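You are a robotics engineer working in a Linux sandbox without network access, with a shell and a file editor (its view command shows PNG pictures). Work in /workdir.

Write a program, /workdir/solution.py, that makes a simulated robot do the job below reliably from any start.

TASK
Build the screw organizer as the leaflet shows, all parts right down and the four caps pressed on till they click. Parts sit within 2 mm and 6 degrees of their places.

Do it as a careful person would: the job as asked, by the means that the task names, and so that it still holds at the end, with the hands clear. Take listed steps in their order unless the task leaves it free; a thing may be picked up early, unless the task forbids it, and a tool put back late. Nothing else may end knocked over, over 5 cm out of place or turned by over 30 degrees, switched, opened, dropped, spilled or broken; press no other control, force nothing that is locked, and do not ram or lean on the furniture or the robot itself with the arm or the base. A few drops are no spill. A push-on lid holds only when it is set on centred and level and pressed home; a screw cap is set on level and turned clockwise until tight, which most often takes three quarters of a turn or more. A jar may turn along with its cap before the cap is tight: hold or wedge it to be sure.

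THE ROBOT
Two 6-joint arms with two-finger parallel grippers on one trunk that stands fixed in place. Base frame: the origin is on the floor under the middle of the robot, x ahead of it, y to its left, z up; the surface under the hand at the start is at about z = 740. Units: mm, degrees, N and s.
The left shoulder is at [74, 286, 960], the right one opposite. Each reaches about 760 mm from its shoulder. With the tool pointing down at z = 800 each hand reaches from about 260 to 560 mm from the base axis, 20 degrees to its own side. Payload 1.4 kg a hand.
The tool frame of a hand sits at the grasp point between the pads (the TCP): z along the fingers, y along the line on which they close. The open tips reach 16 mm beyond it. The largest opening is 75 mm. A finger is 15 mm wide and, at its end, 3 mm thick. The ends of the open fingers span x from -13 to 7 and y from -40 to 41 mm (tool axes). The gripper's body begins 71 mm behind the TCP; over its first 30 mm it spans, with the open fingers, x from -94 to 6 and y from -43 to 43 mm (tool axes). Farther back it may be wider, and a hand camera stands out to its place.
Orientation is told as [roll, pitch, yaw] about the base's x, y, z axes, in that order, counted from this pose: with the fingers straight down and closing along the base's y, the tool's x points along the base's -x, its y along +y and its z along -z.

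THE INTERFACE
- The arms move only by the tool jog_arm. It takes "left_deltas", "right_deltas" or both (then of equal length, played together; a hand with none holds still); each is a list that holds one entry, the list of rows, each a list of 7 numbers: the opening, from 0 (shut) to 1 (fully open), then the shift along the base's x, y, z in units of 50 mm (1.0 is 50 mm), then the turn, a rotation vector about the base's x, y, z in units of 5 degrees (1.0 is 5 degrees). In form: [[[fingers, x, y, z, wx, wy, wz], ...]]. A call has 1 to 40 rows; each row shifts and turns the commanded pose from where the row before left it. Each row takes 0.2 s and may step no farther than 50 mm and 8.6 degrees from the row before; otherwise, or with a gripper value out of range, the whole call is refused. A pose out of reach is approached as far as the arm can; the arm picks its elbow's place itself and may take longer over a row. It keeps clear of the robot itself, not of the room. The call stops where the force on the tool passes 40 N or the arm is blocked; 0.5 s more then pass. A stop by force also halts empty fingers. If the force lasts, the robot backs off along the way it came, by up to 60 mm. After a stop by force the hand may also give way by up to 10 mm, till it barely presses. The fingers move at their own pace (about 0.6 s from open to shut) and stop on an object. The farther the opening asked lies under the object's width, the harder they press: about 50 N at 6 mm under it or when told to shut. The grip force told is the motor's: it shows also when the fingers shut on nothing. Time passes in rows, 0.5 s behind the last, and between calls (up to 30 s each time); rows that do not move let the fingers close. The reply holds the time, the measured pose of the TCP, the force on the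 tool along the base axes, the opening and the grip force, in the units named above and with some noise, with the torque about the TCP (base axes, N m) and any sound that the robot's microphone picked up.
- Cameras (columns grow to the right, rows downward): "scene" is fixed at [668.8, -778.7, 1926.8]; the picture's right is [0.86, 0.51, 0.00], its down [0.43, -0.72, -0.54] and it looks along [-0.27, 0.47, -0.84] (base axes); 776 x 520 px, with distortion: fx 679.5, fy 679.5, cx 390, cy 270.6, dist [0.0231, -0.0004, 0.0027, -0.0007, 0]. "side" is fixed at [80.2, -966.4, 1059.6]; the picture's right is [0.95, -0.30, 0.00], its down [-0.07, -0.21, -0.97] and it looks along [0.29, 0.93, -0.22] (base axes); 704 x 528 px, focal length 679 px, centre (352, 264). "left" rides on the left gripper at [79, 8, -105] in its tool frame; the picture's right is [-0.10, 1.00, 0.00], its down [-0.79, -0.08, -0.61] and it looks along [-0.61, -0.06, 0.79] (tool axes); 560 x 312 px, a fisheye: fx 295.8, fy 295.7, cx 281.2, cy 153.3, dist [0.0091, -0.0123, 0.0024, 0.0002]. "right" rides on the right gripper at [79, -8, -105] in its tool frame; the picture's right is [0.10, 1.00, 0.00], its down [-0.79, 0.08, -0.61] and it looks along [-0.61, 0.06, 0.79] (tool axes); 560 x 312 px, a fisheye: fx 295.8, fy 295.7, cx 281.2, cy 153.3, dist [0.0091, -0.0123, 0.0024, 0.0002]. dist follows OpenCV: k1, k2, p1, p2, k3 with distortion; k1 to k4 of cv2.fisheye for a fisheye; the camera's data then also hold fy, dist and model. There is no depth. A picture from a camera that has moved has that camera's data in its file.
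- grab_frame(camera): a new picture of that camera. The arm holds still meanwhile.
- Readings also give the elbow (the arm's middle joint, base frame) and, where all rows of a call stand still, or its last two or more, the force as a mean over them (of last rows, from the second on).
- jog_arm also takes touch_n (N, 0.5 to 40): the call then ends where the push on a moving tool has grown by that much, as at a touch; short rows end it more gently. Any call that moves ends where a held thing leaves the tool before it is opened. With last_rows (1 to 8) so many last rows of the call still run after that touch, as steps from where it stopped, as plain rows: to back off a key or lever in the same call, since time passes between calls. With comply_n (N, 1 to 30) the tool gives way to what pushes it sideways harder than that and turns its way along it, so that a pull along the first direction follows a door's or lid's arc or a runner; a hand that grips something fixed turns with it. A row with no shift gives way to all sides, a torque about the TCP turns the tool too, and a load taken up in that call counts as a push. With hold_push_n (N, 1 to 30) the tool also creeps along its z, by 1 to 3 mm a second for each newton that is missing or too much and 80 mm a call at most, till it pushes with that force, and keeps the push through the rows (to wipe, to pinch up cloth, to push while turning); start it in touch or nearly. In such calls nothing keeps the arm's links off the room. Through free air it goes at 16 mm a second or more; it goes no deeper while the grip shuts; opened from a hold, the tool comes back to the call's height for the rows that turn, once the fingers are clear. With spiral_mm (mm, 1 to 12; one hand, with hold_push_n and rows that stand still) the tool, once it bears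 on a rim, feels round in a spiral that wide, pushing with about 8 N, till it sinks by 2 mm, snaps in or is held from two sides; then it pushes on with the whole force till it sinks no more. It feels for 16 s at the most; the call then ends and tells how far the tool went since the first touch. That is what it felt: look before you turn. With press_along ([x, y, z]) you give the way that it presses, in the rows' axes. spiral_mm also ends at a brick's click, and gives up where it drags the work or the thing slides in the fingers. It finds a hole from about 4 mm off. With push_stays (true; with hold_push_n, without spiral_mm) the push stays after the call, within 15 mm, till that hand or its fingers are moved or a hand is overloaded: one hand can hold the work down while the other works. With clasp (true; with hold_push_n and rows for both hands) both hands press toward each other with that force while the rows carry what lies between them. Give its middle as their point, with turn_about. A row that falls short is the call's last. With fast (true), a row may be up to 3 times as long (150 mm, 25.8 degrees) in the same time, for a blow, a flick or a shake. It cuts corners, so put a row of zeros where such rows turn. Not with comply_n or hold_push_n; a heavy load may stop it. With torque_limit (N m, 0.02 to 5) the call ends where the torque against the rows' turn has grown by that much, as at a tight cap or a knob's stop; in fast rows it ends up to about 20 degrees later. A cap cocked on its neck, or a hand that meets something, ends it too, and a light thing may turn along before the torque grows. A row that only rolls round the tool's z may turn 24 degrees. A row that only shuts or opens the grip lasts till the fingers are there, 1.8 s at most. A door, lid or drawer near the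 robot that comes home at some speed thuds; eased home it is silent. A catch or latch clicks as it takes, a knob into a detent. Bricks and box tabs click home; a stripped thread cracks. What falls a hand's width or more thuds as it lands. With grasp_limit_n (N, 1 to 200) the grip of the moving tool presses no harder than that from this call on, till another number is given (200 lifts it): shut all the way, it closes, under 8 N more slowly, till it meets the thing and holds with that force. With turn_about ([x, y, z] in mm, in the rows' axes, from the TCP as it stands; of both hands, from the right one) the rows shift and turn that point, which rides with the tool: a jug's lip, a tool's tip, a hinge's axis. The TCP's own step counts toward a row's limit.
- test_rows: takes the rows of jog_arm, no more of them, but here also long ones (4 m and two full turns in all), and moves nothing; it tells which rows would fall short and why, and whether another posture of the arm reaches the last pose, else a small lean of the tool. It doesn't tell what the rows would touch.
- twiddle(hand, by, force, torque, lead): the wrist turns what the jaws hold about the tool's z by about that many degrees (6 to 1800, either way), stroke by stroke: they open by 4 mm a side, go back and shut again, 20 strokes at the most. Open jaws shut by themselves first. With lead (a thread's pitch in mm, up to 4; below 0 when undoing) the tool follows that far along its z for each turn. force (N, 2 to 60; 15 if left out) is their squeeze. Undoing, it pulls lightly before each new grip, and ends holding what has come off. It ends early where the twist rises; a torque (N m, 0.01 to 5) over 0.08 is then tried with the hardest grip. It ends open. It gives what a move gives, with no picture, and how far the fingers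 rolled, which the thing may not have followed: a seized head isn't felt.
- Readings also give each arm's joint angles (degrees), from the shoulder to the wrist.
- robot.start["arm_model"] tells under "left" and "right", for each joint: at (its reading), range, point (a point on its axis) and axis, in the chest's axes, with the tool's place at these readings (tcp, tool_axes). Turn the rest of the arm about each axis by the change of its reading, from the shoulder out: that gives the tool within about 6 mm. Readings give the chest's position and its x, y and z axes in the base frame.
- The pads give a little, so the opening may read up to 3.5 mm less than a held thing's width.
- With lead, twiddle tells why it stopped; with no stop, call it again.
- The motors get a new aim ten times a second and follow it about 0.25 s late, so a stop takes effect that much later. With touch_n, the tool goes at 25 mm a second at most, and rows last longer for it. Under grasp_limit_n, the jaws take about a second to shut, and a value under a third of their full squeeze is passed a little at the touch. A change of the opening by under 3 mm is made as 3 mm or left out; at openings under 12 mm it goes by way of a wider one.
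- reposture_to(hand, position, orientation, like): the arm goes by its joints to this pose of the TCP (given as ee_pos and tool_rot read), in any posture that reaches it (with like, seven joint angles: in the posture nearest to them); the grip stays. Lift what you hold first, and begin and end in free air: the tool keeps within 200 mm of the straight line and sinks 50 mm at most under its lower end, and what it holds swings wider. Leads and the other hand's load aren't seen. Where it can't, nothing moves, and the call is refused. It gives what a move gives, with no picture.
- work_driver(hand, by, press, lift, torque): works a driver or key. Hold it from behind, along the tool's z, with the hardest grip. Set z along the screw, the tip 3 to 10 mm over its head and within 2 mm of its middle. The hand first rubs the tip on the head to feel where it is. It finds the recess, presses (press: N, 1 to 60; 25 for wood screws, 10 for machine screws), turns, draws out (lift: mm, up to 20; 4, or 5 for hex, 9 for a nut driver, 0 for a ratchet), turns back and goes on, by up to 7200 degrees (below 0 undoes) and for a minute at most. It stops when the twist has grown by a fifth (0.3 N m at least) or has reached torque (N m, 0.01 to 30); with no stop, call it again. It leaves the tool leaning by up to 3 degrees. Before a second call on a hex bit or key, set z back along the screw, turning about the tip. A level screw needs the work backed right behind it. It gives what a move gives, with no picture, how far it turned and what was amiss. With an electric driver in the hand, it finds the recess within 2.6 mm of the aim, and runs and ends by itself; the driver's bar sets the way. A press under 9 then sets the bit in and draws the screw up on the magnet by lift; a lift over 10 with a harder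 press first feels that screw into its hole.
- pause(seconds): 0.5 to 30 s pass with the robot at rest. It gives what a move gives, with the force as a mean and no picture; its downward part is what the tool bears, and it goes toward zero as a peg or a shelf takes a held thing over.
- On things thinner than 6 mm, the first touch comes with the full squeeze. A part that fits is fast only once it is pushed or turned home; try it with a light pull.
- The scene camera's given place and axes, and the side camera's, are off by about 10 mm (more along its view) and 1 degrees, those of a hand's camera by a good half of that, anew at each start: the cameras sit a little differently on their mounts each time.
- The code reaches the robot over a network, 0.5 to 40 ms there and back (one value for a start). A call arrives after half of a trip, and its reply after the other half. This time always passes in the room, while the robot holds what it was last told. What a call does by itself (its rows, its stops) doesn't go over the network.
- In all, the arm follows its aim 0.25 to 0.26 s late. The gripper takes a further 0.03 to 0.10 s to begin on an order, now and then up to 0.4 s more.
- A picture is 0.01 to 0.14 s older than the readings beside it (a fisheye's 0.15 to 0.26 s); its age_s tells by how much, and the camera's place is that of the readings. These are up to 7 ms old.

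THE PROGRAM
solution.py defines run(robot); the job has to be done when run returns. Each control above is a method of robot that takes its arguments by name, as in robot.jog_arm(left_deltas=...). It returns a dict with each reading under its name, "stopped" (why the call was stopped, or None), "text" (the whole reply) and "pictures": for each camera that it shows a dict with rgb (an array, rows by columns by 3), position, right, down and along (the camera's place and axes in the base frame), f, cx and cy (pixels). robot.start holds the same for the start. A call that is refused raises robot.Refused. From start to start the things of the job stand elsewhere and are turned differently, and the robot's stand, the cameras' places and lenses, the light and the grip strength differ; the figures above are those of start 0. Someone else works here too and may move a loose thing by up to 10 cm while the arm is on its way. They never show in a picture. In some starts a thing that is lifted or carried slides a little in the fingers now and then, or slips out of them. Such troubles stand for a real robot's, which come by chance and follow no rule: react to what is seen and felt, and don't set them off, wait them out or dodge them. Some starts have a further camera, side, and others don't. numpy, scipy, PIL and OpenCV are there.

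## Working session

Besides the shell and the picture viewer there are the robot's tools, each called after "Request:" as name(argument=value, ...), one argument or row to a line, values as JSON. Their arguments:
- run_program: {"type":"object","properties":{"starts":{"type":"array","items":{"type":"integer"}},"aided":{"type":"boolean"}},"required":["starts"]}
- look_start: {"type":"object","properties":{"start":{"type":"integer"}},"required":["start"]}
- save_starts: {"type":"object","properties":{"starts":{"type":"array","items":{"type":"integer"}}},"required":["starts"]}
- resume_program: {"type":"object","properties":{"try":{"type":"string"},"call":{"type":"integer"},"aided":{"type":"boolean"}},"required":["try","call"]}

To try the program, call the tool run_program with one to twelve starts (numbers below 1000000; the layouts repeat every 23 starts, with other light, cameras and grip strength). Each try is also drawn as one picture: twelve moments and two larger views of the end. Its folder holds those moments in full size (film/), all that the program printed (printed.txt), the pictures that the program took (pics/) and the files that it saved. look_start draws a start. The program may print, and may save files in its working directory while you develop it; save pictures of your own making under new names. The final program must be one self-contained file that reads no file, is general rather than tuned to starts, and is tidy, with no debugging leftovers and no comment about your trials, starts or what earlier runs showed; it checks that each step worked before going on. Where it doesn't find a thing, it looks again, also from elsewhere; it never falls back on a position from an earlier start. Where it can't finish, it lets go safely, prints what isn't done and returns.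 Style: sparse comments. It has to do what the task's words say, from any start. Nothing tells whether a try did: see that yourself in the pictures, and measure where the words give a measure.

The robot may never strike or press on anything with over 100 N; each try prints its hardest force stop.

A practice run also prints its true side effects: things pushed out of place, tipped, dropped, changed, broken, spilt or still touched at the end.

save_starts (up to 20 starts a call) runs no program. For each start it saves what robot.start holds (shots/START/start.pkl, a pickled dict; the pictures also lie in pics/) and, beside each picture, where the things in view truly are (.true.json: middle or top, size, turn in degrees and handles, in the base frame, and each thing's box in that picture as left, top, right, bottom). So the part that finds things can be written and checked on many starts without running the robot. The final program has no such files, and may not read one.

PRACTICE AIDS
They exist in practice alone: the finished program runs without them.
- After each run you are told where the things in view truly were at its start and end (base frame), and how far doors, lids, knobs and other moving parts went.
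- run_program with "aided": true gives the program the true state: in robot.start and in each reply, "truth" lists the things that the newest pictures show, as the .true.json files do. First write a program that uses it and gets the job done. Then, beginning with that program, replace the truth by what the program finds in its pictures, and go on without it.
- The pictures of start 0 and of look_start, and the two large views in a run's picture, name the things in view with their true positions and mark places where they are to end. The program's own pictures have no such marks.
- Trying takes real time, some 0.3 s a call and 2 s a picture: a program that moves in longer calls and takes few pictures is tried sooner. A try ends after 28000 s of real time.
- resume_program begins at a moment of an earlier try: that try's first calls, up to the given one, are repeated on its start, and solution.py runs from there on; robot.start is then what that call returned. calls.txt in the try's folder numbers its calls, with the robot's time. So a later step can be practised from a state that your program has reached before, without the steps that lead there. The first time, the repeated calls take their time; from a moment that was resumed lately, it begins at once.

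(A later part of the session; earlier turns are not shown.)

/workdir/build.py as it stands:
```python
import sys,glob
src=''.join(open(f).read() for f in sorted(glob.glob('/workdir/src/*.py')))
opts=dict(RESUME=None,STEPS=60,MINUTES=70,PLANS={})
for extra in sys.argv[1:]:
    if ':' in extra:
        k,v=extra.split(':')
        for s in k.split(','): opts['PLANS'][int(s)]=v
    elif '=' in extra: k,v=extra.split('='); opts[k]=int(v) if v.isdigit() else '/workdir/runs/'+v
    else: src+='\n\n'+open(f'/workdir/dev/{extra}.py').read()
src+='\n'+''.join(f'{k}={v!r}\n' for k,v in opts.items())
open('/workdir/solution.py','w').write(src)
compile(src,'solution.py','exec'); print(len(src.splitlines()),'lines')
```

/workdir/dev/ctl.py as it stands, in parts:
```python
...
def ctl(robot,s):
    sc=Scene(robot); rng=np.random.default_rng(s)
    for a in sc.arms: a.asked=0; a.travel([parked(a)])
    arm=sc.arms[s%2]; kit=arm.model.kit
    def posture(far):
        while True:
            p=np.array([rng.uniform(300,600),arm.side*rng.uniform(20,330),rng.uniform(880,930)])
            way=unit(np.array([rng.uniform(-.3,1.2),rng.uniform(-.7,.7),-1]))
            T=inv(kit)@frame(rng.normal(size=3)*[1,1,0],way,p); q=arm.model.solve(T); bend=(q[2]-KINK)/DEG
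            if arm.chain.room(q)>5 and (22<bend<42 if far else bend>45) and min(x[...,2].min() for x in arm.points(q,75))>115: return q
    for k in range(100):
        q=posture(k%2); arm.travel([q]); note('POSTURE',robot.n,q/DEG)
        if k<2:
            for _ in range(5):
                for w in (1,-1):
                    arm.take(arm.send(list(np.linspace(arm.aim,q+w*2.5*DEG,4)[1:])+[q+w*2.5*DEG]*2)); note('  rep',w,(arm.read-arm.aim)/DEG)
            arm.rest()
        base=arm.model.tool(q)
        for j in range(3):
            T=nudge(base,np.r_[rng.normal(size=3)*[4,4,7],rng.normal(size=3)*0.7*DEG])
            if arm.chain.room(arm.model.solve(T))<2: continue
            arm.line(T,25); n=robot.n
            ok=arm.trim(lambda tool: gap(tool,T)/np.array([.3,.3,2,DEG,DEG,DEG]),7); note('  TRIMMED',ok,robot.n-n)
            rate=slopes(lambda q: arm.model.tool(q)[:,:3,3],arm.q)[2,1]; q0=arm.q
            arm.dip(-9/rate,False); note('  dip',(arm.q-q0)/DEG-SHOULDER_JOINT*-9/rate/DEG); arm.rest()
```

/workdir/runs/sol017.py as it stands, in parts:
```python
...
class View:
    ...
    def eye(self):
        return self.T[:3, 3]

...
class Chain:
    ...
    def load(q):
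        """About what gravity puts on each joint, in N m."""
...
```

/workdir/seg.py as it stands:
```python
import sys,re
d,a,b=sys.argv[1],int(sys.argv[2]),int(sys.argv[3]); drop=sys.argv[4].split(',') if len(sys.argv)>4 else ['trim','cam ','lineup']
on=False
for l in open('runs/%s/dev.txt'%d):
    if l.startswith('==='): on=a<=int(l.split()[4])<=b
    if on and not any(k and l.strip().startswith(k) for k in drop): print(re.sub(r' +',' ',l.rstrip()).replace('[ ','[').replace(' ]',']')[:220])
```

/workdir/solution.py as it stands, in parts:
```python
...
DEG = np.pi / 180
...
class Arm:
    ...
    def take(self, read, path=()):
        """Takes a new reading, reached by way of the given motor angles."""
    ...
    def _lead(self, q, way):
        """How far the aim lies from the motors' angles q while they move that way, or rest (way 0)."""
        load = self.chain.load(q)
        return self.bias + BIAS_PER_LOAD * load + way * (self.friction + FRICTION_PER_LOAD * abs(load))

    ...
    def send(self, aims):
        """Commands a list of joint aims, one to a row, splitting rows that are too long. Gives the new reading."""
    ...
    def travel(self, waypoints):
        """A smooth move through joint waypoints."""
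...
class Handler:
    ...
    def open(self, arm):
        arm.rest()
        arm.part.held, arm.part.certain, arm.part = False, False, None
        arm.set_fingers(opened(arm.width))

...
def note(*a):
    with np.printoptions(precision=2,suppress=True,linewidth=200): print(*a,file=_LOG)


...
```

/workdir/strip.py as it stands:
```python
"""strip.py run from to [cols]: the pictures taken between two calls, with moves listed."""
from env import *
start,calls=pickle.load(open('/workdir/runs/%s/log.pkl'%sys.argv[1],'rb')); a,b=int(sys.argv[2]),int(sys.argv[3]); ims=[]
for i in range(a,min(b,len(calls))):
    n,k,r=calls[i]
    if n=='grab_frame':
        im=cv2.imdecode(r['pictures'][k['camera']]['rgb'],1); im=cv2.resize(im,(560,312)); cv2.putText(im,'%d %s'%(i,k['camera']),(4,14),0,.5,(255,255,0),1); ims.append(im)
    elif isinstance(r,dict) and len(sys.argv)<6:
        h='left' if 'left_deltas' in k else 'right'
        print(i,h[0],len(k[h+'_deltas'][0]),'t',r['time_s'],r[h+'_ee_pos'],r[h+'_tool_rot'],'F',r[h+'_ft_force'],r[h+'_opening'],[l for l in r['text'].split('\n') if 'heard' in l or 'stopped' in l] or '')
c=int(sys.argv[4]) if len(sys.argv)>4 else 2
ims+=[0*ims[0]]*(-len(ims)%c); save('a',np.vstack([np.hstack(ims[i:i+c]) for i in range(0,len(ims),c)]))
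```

```bash
cd /workdir && cat > t74.py <<'EOF'
from env import *
R=np.load('t73.npy')
for j in (1,3,4,5):
    r=R[R[:,2]==j]; p=r[:,3]==1; w=r[:,4]; S=np.eye(8)[r[:,0].astype(int)]
    A=np.c_[S*w[:,None],np.ones(len(r)),r[:,5],w*abs(r[:,5])*(j==1)]; ok=~p&(abs(r[:,6])<4)
    x=np.linalg.lstsq(A[ok],r[ok,6],rcond=None)[0]; ex=(r[:,6]-A@x)*w; y=r[:,7]*w
    print('J%d'%(j+1),x, 'move sd by size',[ '%.2f(%.2f)'%(ex[m].mean(),ex[m].std()) for m in [ok&(abs(r[:,7])>a)&(abs(r[:,7])<b) for a,b in ((.5,1),(1,2),(2,4),(4,10),(10,200))] if m.sum()>5])
    for a,b in zip((-2,-.2,0,.15,.3,.45,.6,.9,1.3),(-.2,0,.15,.3,.45,.6,.9,1.3,3)):
        m=p&(ex>a)&(ex<=b)
        if m.sum()>4: print('   ex %.2f n %3d  moved %.2f sd %.2f'%(ex[m].mean(),m.sum(),y[m].mean(),y[m].std()),np.percentile(y[m],(10,25,50,75,90)))
EOF
python t74.py
```

```text
J2 [ 0.44  0.5   0.48  0.44  0.51  0.51  0.47  0.35  0.06 -0.03  0.1 ] move sd by size ['0.16(0.20)', '-0.00(0.22)', '-0.16(0.33)', '0.01(0.33)', '0.03(0.24)']
   ex 0.50 n   7  moved 0.20 sd 0.19 [-0.03  0.08  0.25  0.34  0.39]
   ex 0.77 n  32  moved 0.51 sd 0.44 [0.02 0.24 0.47 0.75 1.04]
   ex 1.09 n  38  moved 0.98 sd 0.39 [0.55 0.72 0.93 1.17 1.42]
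   ex 1.62 n  23  moved 1.43 sd 0.57 [0.72 0.9  1.42 1.84 2.3 ]
J4 [ 0.89  0.73  0.64  0.65  0.84  0.69  0.62  0.63 -0.03 -0.05  0.  ] move sd by size ['0.06(0.25)', '0.00(0.29)', '0.04(0.31)', '-0.12(0.32)', '-0.01(0.30)']
   ex 0.08 n  15  moved 0.20 sd 0.38 [-0.02  0.    0.08  0.25  0.41]
   ex 0.24 n  36  moved 0.20 sd 0.21 [0.   0.04 0.11 0.34 0.46]
   ex 0.39 n  78  moved 0.20 sd 0.21 [-0.    0.05  0.12  0.29  0.48]
   ex 0.53 n  93  moved 0.31 sd 0.29 [0.03 0.13 0.25 0.45 0.61]
   ex 0.75 n 188  moved 0.44 sd 0.28 [0.08 0.23 0.41 0.61 0.78]
   ex 1.06 n  71  moved 0.70 sd 0.32 [0.3  0.5  0.68 0.9  1.04]
   ex 1.63 n  33  moved 0.98 sd 0.57 [0.21 0.63 1.03 1.46 1.65]
J5 [ 0.89  0.88  0.97  0.82  0.74  0.82  0.89  0.89 -0.01 -0.46  0.  ] move sd by size ['-0.02(0.14)', '0.01(0.16)', '0.01(0.16)', '-0.09(0.16)', '0.01(0.12)']
   ex 0.10 n  24  moved 0.08 sd 0.09 [-0.    0.01  0.04  0.17  0.2 ]
   ex 0.23 n  42  moved 0.09 sd 0.10 [-0.01  0.01  0.07  0.13  0.23]
   ex 0.38 n  88  moved 0.20 sd 0.14 [0.05 0.09 0.19 0.29 0.41]
   ex 0.53 n 125  moved 0.30 sd 0.15 [0.09 0.19 0.31 0.42 0.48]
   ex 0.74 n 177  moved 0.46 sd 0.16 [0.23 0.36 0.47 0.59 0.68]
   ex 1.04 n  79  moved 0.74 sd 0.15 [0.57 0.62 0.74 0.85 0.91]
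   ex 1.48 n  19  moved 1.11 sd 0.16 [0.93 0.98 1.11 1.19 1.31]
J6 [0.68 0.72 0.63 0.9  0.9  0.84 0.65 0.87 0.   0.   0.  ] move sd by size ['-0.03(0.13)', '0.01(0.13)', '-0.01(0.16)', '-0.03(0.14)', '0.02(0.11)']
   ex -0.08 n  13  moved 0.04 sd 0.10 [-0.01 -0.    0.01  0.03  0.04]
   ex 0.09 n  52  moved 0.07 sd 0.09 [-0.01  0.01  0.04  0.13  0.2 ]
   ex 0.24 n  84  moved 0.11 sd 0.10 [-0.    0.01  0.11  0.18  0.24]
   ex 0.38 n 117  moved 0.21 sd 0.12 [0.05 0.11 0.2  0.31 0.36]
   ex 0.53 n 116  moved 0.31 sd 0.12 [0.12 0.23 0.32 0.38 0.47]
   ex 0.74 n 192  moved 0.48 sd 0.14 [0.29 0.39 0.5  0.58 0.64]
   ex 1.08 n 164  moved 0.75 sd 0.16 [0.56 0.63 0.78 0.85 0.95]
   ex 1.58 n 103  moved 1.15 sd 0.21 [0.89 1.01 1.12 1.28 1.41]
```

```bash
cd /workdir && python seg.py 015_start82 866 870 | cut -c1-190 | sed -n 8,60p
```

```text
 sight [-0.06 -0.04 0.07 -0.19 0.04 0.03] q 0.80 n 129
 line left [0.86 -1.67 -0.2]
 closed 5.1 6.0 [-0.32 0. -0.14 0. -0.19 0.]
 line left [2.19 0.35 1.16]
 regrip [-0.11 0.22 0.04 -0.13 -0.32 0.19] q 0.74 n 90 grip [-0.43 0.22 -0.1 -0.13 -0.51 0.19]
holds long wall -4.7 [('left', [0.0, -0.0, -20.0], [-0.25, 0.0, 0.97])]
 travel left [0.05 0.43 -0.9 0.68 0.05 0.19] [0.12 -0.52 0.23 -0.43 0.22 0.07]
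 watcher [1.16 1.45] 19 own 2.68
 travel right [0.61 0.96 -1.77 1.73 0.78 0.48] [-0.67 -0.78 0.32 -0.02 -0.61 -0.09]
 regrip [-1.98 0.2 0.27 0.2 0.06 -0.16] q 0.80 n 174 grip [-2.4 0.42 0.17 0.07 -0.46 0.03]
 bundle [0.8 0.74 0.69] [-2.25 0.46 0.16 0.08 -0.45 0.03] [-0.01 0.11 -0.03 0.12 -0.18 -0.33] [0.04 -0.35 -0.08 0.36 -0.15 -0.52]
 line left [1.88 -2.47 1.14]
 bundle [0.8 0.75 0.68] [-1.67 0.56 -0.64 0.1 -0.49 0.04] [0.08 0.15 -0.19 -0.02 -0.01 0.54] [0.08 -0.24 -0.07 0.21 -0.04 -0.44]
 bundle [0.8 0.72 0.69] [-1.4 0.55 -0.56 0.1 -0.46 -0.] [0.08 0.22 -0.22 -0.06 -0.04 0.17] [0.1 -0.22 -0.04 0.2 -0.03 -0.27]
 bundle [0.8 0.73 0.68] [-1.35 0.46 -0.58 0.02 -0.4 -0.1] [0.02 0.15 -0.09 -0.08 -0.02 0.44] [0.06 -0.21 -0.05 0.18 -0.14 -0.36]
 bundle [0.78 0.73 0.7] [-1.25 0.47 -0.39 -0.01 -0.57 0.05] [0.15 0.25 -0.3 0.08 -0.02 0.04] [-0.07 -0.15 -0.07 0.15 -0.11 -0.43]
 DIP long wall 0 0 felt 2.7 seen 3.2 [1.03 0.75 -3.19] [0. 0.]
 watcher [0.68 0.92 1.01 1.09] 40 own 2.2
 travel right [0.11 0.54 -2.35 1.81 -0.32 0.56] [-0.7 -0.95 0.5 -0.21 -0.51 -0.27]
 regrip [1.58 -0.06 0.53 -0.03 1.01 0.12] q 0.67 n 160 grip [0.14 0.42 0.19 -0.04 0.44 0.18]
 bundle [0.76 0.79 0.68] [0.96 0.52 0.16 -1.49 0.53 0.59] [0.15 0.14 -0.39 0.11 0.12 0.11] [0.32 -0.11 -0.07 0.09 0.37 -1.26]
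 bundle [0.71 0.81 0.66] [1.32 0.2 0.32 -0.42 0.49 0.28] [0.11 0.06 -0.35 0.23 0.21 0.3] [0.8 -0.2 -0. 0.24 1.02 -0.33]
 bundle [0.72 0.81 0.68] [1.89 0.39 0.27 -0.12 0.58 0.07] [0.24 0.01 -0.36 0.15 -0.03 -0.28] [0.7 0.29 0.08 -0.35 0.69 1.17]
 bundle [0.72 0.79 0.71] [2.08 0.35 0.18 0.02 0.58 -0.05] [0.18 -0.12 -0.17 0.26 -0.01 -0.25] [0.82 0.43 0.11 -0.44 0.9 1.72]
 bundle [0.72 0.78 0.68] [1.55 0.17 0.84 -0.22 0.48 0.1] [0.21 -0.01 -0.26 0.28 -0.06 -0.28] [1.33 -0.16 -0.04 0.26 1.67 -0.]
 line left [1.63 -2.94 0.46]
 bundle [0.72 0.79 0.72] [2.4 0.33 0.1 -0.05 0.5 0.07] [0.19 -0.13 -0.09 0.26 0.02 -0.18] [0.36 0.28 0.05 -0.45 0.4 -0.64]
 bundle [0.72 0.79 0.72] [2.08 0.36 0.46 -0.05 0.5 0.06] [0.12 -0.16 -0.11 0.32 0.01 0.29] [0.32 0.89 0.25 -0.98 0.35 -0.82]
 DIP long wall 1 0 felt 2.9 seen 3.1 [0.11 -0.41 -3.14] [0. 0.]
 bundle [0.73 0.36 0.7] [1.59 -0.08 -0.84 -0.27 1.56 -0.03] [0.57 0.51 0.06 -0.21 -0.02 -0.86] [0.33 -0.14 -0.02 0.12 0.19 -0.85]
 PRESS 4 felt 49.9 seen 52.4 [-1.01 1.25 9.8] False
 bundle [0.73 0.78 0.71] [1.01 0.1 -0.83 -0.26 1.58 0.02] [2.03 0.51 0.1 -0.32 3.01 -1.37] [0.31 -0.11 -0.03 0.08 0.17 -0.68]
 PRESS 9 felt 52.3 seen 52.7 [-1.11 0.91 11.54] False
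 bundle [0.71 0.78 0.7] [0.18 0.54 -1.15 -0.22 1.38 0.08] [1.89 0.5 0.01 -0.31 2.76 -1.07] [0.38 -0.22 -0.07 0.17 0.3 -0.2]
 PRESS 15 felt 51.8 seen 52.7 [-1.57 1.67 16.32] False
TEXT left ['heard: thud']
 line left [1.85 -0.34 3.74]
 LOCATE home [0.26 0. -0. 0. 0.21 -0.03] q 0.23 n 117 s -44 free [3.48 -8.65 16.41 -3.23 -1.07 -2.28] q 0.30 n 159 s -24
 travel left [-0.51 -0.54 -0.13 -0.04 0.08 -0.13] [0.28 -0.35 0.27 -0.42 0.2 0.11]
 travel right [-1.14 1.07 -2.87 1.72 -1.44 0.13] [-0.51 -1.14 0.69 -0.4 -0.32 -0.31]
 LOCATE home [0.24 -0. -0.01 0.01 0.19 -0.03] q 0.13 n 220 s -105 free [3.85 -8.8 23.81 -1.81 -0.5 -2.89] q 0.34 n 321 s -37
 travel right [-0.01 1.24 -1.56 1.4 0.29 0.67] [-0.51 -1.17 0.86 -0.59 -0.41 -0.5]
 LOCATE home [0.19 0.01 -0.03 -0.01 0.21 -0.] q 0.12 n 285 s -144 free [4.32 -10.2 23.57 -3.51 0.81 -3.12] q 0.22 n 364 s -107
 travel left [0.11 -0.52 -0.14 -0.01 -0.03 -0.81] [0.25 -0.19 0.31 -0.41 0.21 0.3]
 LOCATE home [0.25 0.65 -0.09 0.07 0.14 0.06] q 0.13 n 383 s -175 free [4.38 -10.17 33.15 -1.01 0.92 -2.9] q 0.24 n 486 s -170
TROUBLE the long wall is not in its place
kit [0.01 0.5 0. -0. -0. -0.03] q 0.77 n 995
 travel right [0.36 0.07 -0.73 2.27 -1.33 -1.88] [-0.62 -1.17 0.86 -0.78 -0.23 -0.31]
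inspect long wall [-48.83 -4.09 12.] q 0.00 n 0 lead inf
 travel left [0.15 -0.06 -0.1 -0.02 0.17 0.02] [0.2 -0.17 0.34 -0.4 0.16 0.3]
inspect long wall [-48.83 -4.09 12.] q 0.00 n 0 lead inf
 travel left [0.25 -0.67 0.59 -0.09 0.16 -0.09] [0.12 0.02 0.16 -0.38 0.1 0.32]
inspect long wall [-48.83 -4.09 12.] q 0.00 n 0 lead inf
```

```bash
cd /workdir && python strip.py 015_start82 926 945 2 | cut -c1-150
```

```text
926 l 3 t 1095.7 [376.5, -27.0, 880.6] [2.0, -19.1, -90.4] F [1.2, -2.0, -0.2] 5.1 
927 l 3 t 1096.8 [376.8, -27.0, 880.6] [2.0, -19.1, -90.6] F [0.3, -0.7, -0.8] 5.1 
928 l 3 t 1098.0 [376.5, -26.6, 880.5] [1.9, -19.1, -90.4] F [-5.2, 3.9, -2.0] 5.1 
929 l 3 t 1099.1 [376.5, -26.6, 880.6] [1.9, -19.1, -90.4] F [-3.4, 4.1, -2.8] 5.1 
930 l 3 t 1100.3 [376.4, -26.8, 880.7] [1.9, -19.1, -90.3] F [-3.4, 2.1, -2.1] 5.1 
931 l 3 t 1101.4 [375.4, -26.0, 873.2] [1.1, -18.5, -90.5] F [-3.4, 3.2, -2.5] 5.1 
934 l 6 t 1103.5 [377.8, -28.4, 879.5] [2.5, -20.6, -90.7] F [1.7, -1.2, 0.3] 5.1 
935 l 3 t 1104.6 [375.9, -26.3, 879.2] [1.9, -20.1, -90.4] F [-2.6, 3.2, -2.0] 5.1 
936 l 3 t 1105.8 [376.6, -25.8, 879.2] [2.2, -19.9, -90.5] F [1.3, -0.7, 0.1] 5.1 
937 l 3 t 1106.9 [376.7, -25.8, 879.1] [2.2, -19.9, -90.5] F [-0.8, 0.7, -1.1] 5.1 
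938 l 3 t 1108.1 [376.9, -25.6, 879.2] [2.2, -20.0, -90.4] F [0.2, 0.5, -0.2] 5.1 
941 l 7 t 1110.3 [375.5, -24.6, 870.7] [1.4, -19.2, -90.2] F [-3.2, 2.7, 3.0] 5.1 
944 l 6 t 1112.4 [373.7, -33.4, 874.2] [2.2, -17.8, -90.2] F [-6.0, 7.1, 2.9] 5.1 
```

View /workdir/v/a.png

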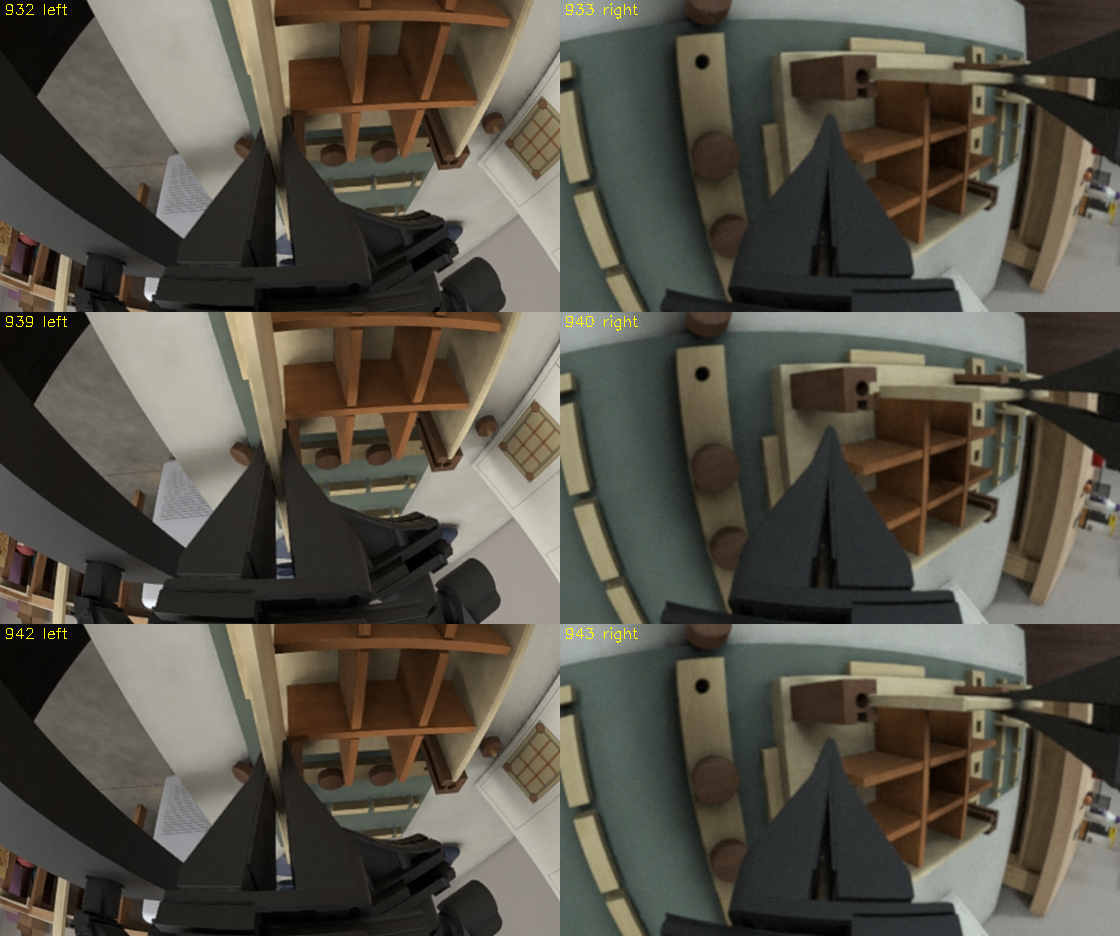

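```bash
cd /workdir && python - <<'EOF'
s=open('dev/ctl.py').read()
s=s[:s.index("    for k in range(100):")]+'''    for k in range(100):
        q=posture(k%3==2); arm.travel([q])
        for j in range(24):
            v=rng.choice([1,1,2,3,6]); before=arm.read; way=np.where(abs(before-q)>1.5*DEG,np.sign(q-before),rng.choice([-1,1],6))*(rng.random(6)<[.6,.4,.4,.6,.6,.6])
            ex=rng.uniform(*{1:(0,1.6),2:(0,1),3:(0,2),6:(-.3,.7)}[v],6)*DEG
            mid=before+arm._lead(before,0); push=before+arm._lead(before,way)+way*ex; end=mid+way*ex*{1:.3,2:.55,3:.2,6:.8}[v]
            read=arm.send({1:[push,end],2:[push,push,end],3:[push,mid-way*.4*DEG,end],6:[push]*6+[end]}[v]); arm.take(read,[read])
            note('PULSE',v,*way,*(ex/DEG).round(3),*((read-before)/DEG).round(3),*(before/DEG).round(1))
'''
open('dev/ctl2.py','w').write(s)
EOF
python build.py log ctl2 MINUTES=10 && cp solution.py runs/sol018.py
```

```text
2618 lines
```

Request:
run_program(
  starts=[0,1,3,4],
)

```text
start 0: the program ran to its end; ended at 553 s after 399 calls; force stops 0; side effects: none; picture: runs/018_start0/film.png
truly, at the start (base frame, mm): corner post middle [269.0, 151.0, 775.0], turned -178.0 degrees; corner post middle [264.0, 224.0, 775.0], turned 8.0 degrees; corner post middle [533.0, 102.0, 775.0], turned -143.0 degrees; corner post middle [581.0, 189.0, 775.0], turned -156.0 degrees; long wall middle [482.0, 190.0, 778.0], turned -90.0 degrees; long wall middle [424.0, 190.0, 778.0], turned -90.0 degrees; short wall middle [366.0, 190.0, 778.0], turned -90.0 degrees; short wall middle [308.0, 190.0, 778.0], turned -90.0 degrees; long divider middle [424.0, -430.0, 777.0], turned -90.0 degrees; cross divider middle [308.0, -430.0, 775.0],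 turned -90.0 degrees; long divider middle [482.0, -430.0, 777.0], turned -90.0 degrees; cross divider middle [366.0, -430.0, 775.0], turned -90.0 degrees; post cap middle [260.0, -233.0, 751.0], turned -48.0 degrees; post cap middle [366.0, -288.0, 762.0], turned -90.0 degrees; post cap middle [424.0, -288.0, 762.0], turned -90.0 degrees; post cap middle [534.0, -227.0, 751.0], turned 121.0 degrees
truly, at the end (base frame, mm): corner post middle [269.0, 151.0, 775.0], turned -178.0 degrees; corner post middle [264.0, 224.0, 775.0], turned 8.0 degrees; corner post middle [533.0, 102.0, 775.0], turned -143.0 degrees; corner post middle [581.0, 189.0, 775.0], turned -156.0 degrees; long wall middle [482.0, 190.0, 778.0], turned -90.0 degrees; long wall middle [424.0, 190.0, 778.0], turned -90.0 degrees; short wall middle [366.0, 190.0, 778.0], turned -90.0 degrees; short wall middle [308.0, 190.0, 778.0], turned -90.0 degrees; long divider middle [424.0, -430.0, 777.0], turned -90.0 degrees; cross divider middle [308.0, -430.0, 775.0], turned -90.0 degrees; long divider middle [482.0, -430.0, 777.0], turned -90.0 degrees; cross divider middle [366.0, -430.0, 775.0], turned -90.0 degrees; post cap middle [260.0, -233.0, 751.0], turned -48.0 degrees; post cap middle [366.0, -288.0, 762.0], turned -90.0 degrees; post cap middle [424.0, -288.0, 762.0], turned -90.0 degrees; post cap middle [534.0, -227.0, 751.0], turned 121.0 degrees

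start 1: the program ran to its end; ended at 554 s after 405 calls; force stops 0; side effects: none; picture: runs/018_start1/film.png
truly, at the start (base frame, mm): corner post middle [335.0, 280.0, 775.0], turned -55.0 degrees; corner post middle [318.0, 218.0, 775.0], turned -136.0 degrees; corner post middle [674.0, 363.0, 775.0], turned -144.0 degrees; corner post middle [633.0, 208.0, 775.0], turned 93.0 degrees; long wall middle [582.0, 340.0, 778.0], turned -90.0 degrees; long wall middle [524.0, 340.0, 778.0], turned -90.0 degrees; short wall middle [466.0, 340.0, 778.0], turned -90.0 degrees; short wall middle [408.0, 340.0, 778.0], turned -90.0 degrees; long divider middle [524.0, -280.0, 777.0], turned -90.0 degrees; cross divider middle [408.0, -280.0, 775.0], turned -90.0 degrees; long divider middle [582.0, -280.0, 777.0], turned -90.0 degrees; cross divider middle [466.0, -280.0, 775.0], turned -90.0 degrees; post cap middle [330.0, -171.0, 751.0], turned 134.0 degrees; post cap middle [467.0, -167.0, 760.0], turned -118.0 degrees; post cap middle [524.0, -138.0, 762.0], turned -90.0 degrees; post cap middle [636.0, -101.0, 751.0], turned 52.0 degrees
truly, at the end (base frame, mm): corner post middle [335.0, 280.0, 775.0], turned -55.0 degrees; corner post middle [318.0, 218.0, 775.0], turned -136.0 degrees; corner post middle [674.0, 363.0, 775.0], turned -144.0 degrees; corner post middle [633.0, 208.0, 775.0], turned 93.0 degrees; long wall middle [582.0, 340.0, 778.0], turned -90.0 degrees; long wall middle [524.0, 340.0, 778.0], turned -90.0 degrees; short wall middle [466.0, 340.0, 778.0], turned -90.0 degrees; short wall middle [408.0, 340.0, 778.0], turned -90.0 degrees; long divider middle [524.0, -280.0, 777.0], turned -90.0 degrees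; cross divider middle [408.0, -280.0, 775.0], turned -90.0 degrees; long divider middle [582.0, -280.0, 777.0], turned -90.0 degrees; cross divider middle [466.0, -280.0, 775.0], turned -90.0 degrees; post cap middle [330.0, -171.0, 751.0], turned 134.0 degrees; post cap middle [467.0, -167.0, 760.0], turned -118.0 degrees; post cap middle [524.0, -138.0, 762.0], turned -90.0 degrees; post cap middle [636.0, -101.0, 751.0], turned 52.0 degrees

start 3: the program ran to its end; ended at 556 s after 411 calls; force stops 0; side effects: none; picture: runs/018_start3/film.png
truly, at the start (base frame, mm): corner post middle [305.0, 175.0, 775.0], turned -76.0 degrees; corner post middle [280.0, -198.0, 752.0], turned 92.0 degrees; corner post middle [474.0, 98.0, 785.0], turned -90.0 degrees; corner post middle [623.0, 225.0, 775.0], turned 164.0 degrees; long wall middle [532.0, 240.0, 778.0], turned -90.0 degrees; long wall middle [474.0, 240.0, 778.0], turned -90.0 degrees; short wall middle [416.0, 240.0, 778.0], turned -90.0 degrees; short wall middle [358.0, 240.0, 778.0], turned -90.0 degrees; long divider middle [474.0, -380.0, 777.0], turned -90.0 degrees; cross divider middle [358.0, -380.0, 775.0], turned -90.0 degrees; long divider middle [532.0, -380.0, 777.0], turned -90.0 degrees; cross divider middle [416.0, -380.0, 775.0], turned -90.0 degrees; post cap middle [273.0, -271.0, 751.0], turned -148.0 degrees; post cap middle [408.0, -215.0, 760.0], turned 67.0 degrees; post cap middle [474.0, -238.0, 762.0], turned -90.0 degrees; post cap middle [532.0, -238.0, 762.0], turned -90.0 degrees
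truly, at the end (base frame, mm): corner post middle [305.0, 175.0, 775.0], turned -76.0 degrees; corner post middle [280.0, -198.0, 752.0], turned 92.0 degrees; corner post middle [474.0, 98.0, 785.0], turned -90.0 degrees; corner post middle [623.0, 225.0, 775.0], turned 164.0 degrees; long wall middle [532.0, 240.0, 778.0], turned -90.0 degrees; long wall middle [474.0, 240.0, 778.0], turned -90.0 degrees; short wall middle [416.0, 240.0, 778.0], turned -90.0 degrees; short wall middle [358.0, 240.0, 778.0], turned -90.0 degrees; long divider middle [474.0, -380.0, 777.0], turned -90.0 degrees; cross divider middle [358.0, -380.0, 775.0], turned -90.0 degrees; long divider middle [532.0, -380.0, 777.0], turned -90.0 degrees; cross divider middle [416.0, -380.0, 775.0], turned -90.0 degrees; post cap middle [273.0, -271.0, 751.0], turned -148.0 degrees; post cap middle [408.0, -215.0, 760.0], turned 67.0 degrees; post cap middle [474.0, -238.0, 762.0], turned -90.0 degrees; post cap middle [532.0, -238.0, 762.0], turned -90.0 degrees

start 4: the program ran to its end; ended at 562 s after 404 calls; force stops 0; side effects: none; picture: runs/018_start4/film.png
truly, at the start (base frame, mm): corner post middle [338.0, 320.0, 775.0], turned -65.0 degrees; corner post middle [352.0, 206.0, 775.0], turned -60.0 degrees; corner post middle [670.0, 218.0, 752.0], turned 93.0 degrees; corner post middle [647.0, 275.0, 775.0], turned 43.0 degrees; long wall middle [582.0, 340.0, 778.0], turned -90.0 degrees; long wall middle [524.0, 340.0, 778.0], turned -90.0 degrees; short wall middle [466.0, 340.0, 778.0], turned -90.0 degrees; short wall middle [408.0, 340.0, 778.0], turned -90.0 degrees; long divider middle [524.0, -280.0, 777.0], turned -90.0 degrees;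 cross divider middle [408.0, -280.0, 775.0], turned -90.0 degrees; long divider middle [582.0, -280.0, 777.0], turned -90.0 degrees; cross divider middle [466.0, -280.0, 775.0], turned -90.0 degrees; post cap middle [363.0, -202.0, 751.0], turned 139.0 degrees; post cap middle [470.0, -182.0, 760.0], turned -104.0 degrees; post cap middle [524.0, -138.0, 762.0], turned -90.0 degrees; post cap middle [633.0, -106.0, 751.0], turned -135.0 degrees
truly, at the end (base frame, mm): corner post middle [338.0, 320.0, 775.0], turned -65.0 degrees; corner post middle [352.0, 206.0, 775.0], turned -60.0 degrees; corner post middle [670.0, 218.0, 752.0], turned 93.0 degrees; corner post middle [647.0, 275.0, 775.0], turned 43.0 degrees; long wall middle [582.0, 340.0, 778.0], turned -90.0 degrees; long wall middle [524.0, 340.0, 778.0], turned -90.0 degrees; short wall middle [466.0, 340.0, 778.0], turned -90.0 degrees; short wall middle [408.0, 340.0, 778.0], turned -90.0 degrees; long divider middle [524.0, -280.0, 777.0], turned -90.0 degrees; cross divider middle [408.0, -280.0, 775.0], turned -90.0 degrees; long divider middle [582.0, -280.0, 777.0], turned -90.0 degrees; cross divider middle [466.0, -280.0, 775.0], turned -90.0 degrees; post cap middle [363.0, -202.0, 751.0], turned 139.0 degrees; post cap middle [470.0, -182.0, 760.0], turned -104.0 degrees; post cap middle [524.0, -138.0, 762.0], turned -90.0 degrees; post cap middle [633.0, -106.0, 751.0], turned -135.0 degrees
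```

```bash
cd /workdir; ls; wc -l src/*; cat build.py
```

```text
build.py
crops.py
dev
dev0.py
ds.py
ds014.pkl
ds015.pkl
ds017.pkl
e1.py
e2.py
edit.py
env.py
exp1.py
exp1fits.pkl
fits.pkl
kitpar.py
mounts.pkl
old
par.pkl
pics
rec.py
rp.py
runs
seg.py
shots
solution.py
src
start0
strip.py
summ.py
t1.py
t10.py
t11.py
t12.py
t13.py
t14.py
t15.py
t16.py
t17.py
t18.py
t2.py
t20.py
t21.py
t22.py
t23.py
t24.py
t25.py
t26.py
t27.py
t28.py
t29.py
t3.py
t30.py
t31.py
t32.py
t33.py
t34.py
t35.py
t36.py
t37.py
t38.py
t39.py
t4.py
t40.py
t41.py
t42.py
t43.py
t44.py
t45.py
t46.py
t47.py
t48.py
t49.py
t5.py
t50.py
t51.py
t52.py
t53.py
t54.py
t55.py
t56.py
t57.py
t58.py
t59.py
t6.py
t60.py
t61.py
t62.py
t63.py
t64.py
t65.py
t66.py
t7.py
t70.py
t71.py
t72.py
t73.npy
t73.py
t74.py
t8.py
t9.py
t_rect.py
tools.py
v
   261 src/a_geom.py
   159 src/b_models.py
   334 src/c_vision.py
   392 src/d_arm.py
   171 src/e_scene.py
   153 src/f_find.py
   182 src/g_room.py
   239 src/h_plan.py
   111 src/j_look.py
   163 src/k_handle.py
   213 src/m_insert.py
   179 src/p_main.py
  2557 total
import sys,glob
src=''.join(open(f).read() for f in sorted(glob.glob('/workdir/src/*.py')))
opts=dict(RESUME=None,STEPS=60,MINUTES=70,PLANS={})
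for extra in sys.argv[1:]:
    if ':' in extra:
        k,v=extra.split(':')
        for s in k.split(','): opts['PLANS'][int(s)]=v
    elif '=' in extra: k,v=extra.split('='); opts[k]=int(v) if v.isdigit() else '/workdir/runs/'+v
    else: src+='\n\n'+open(f'/workdir/dev/{extra}.py').read()
src+='\n'+''.join(f'{k}={v!r}\n' for k,v in opts.items())
open('/workdir/solution.py','w').write(src)
compile(src,'solution.py','exec'); print(len(src.splitlines()),'lines')
```

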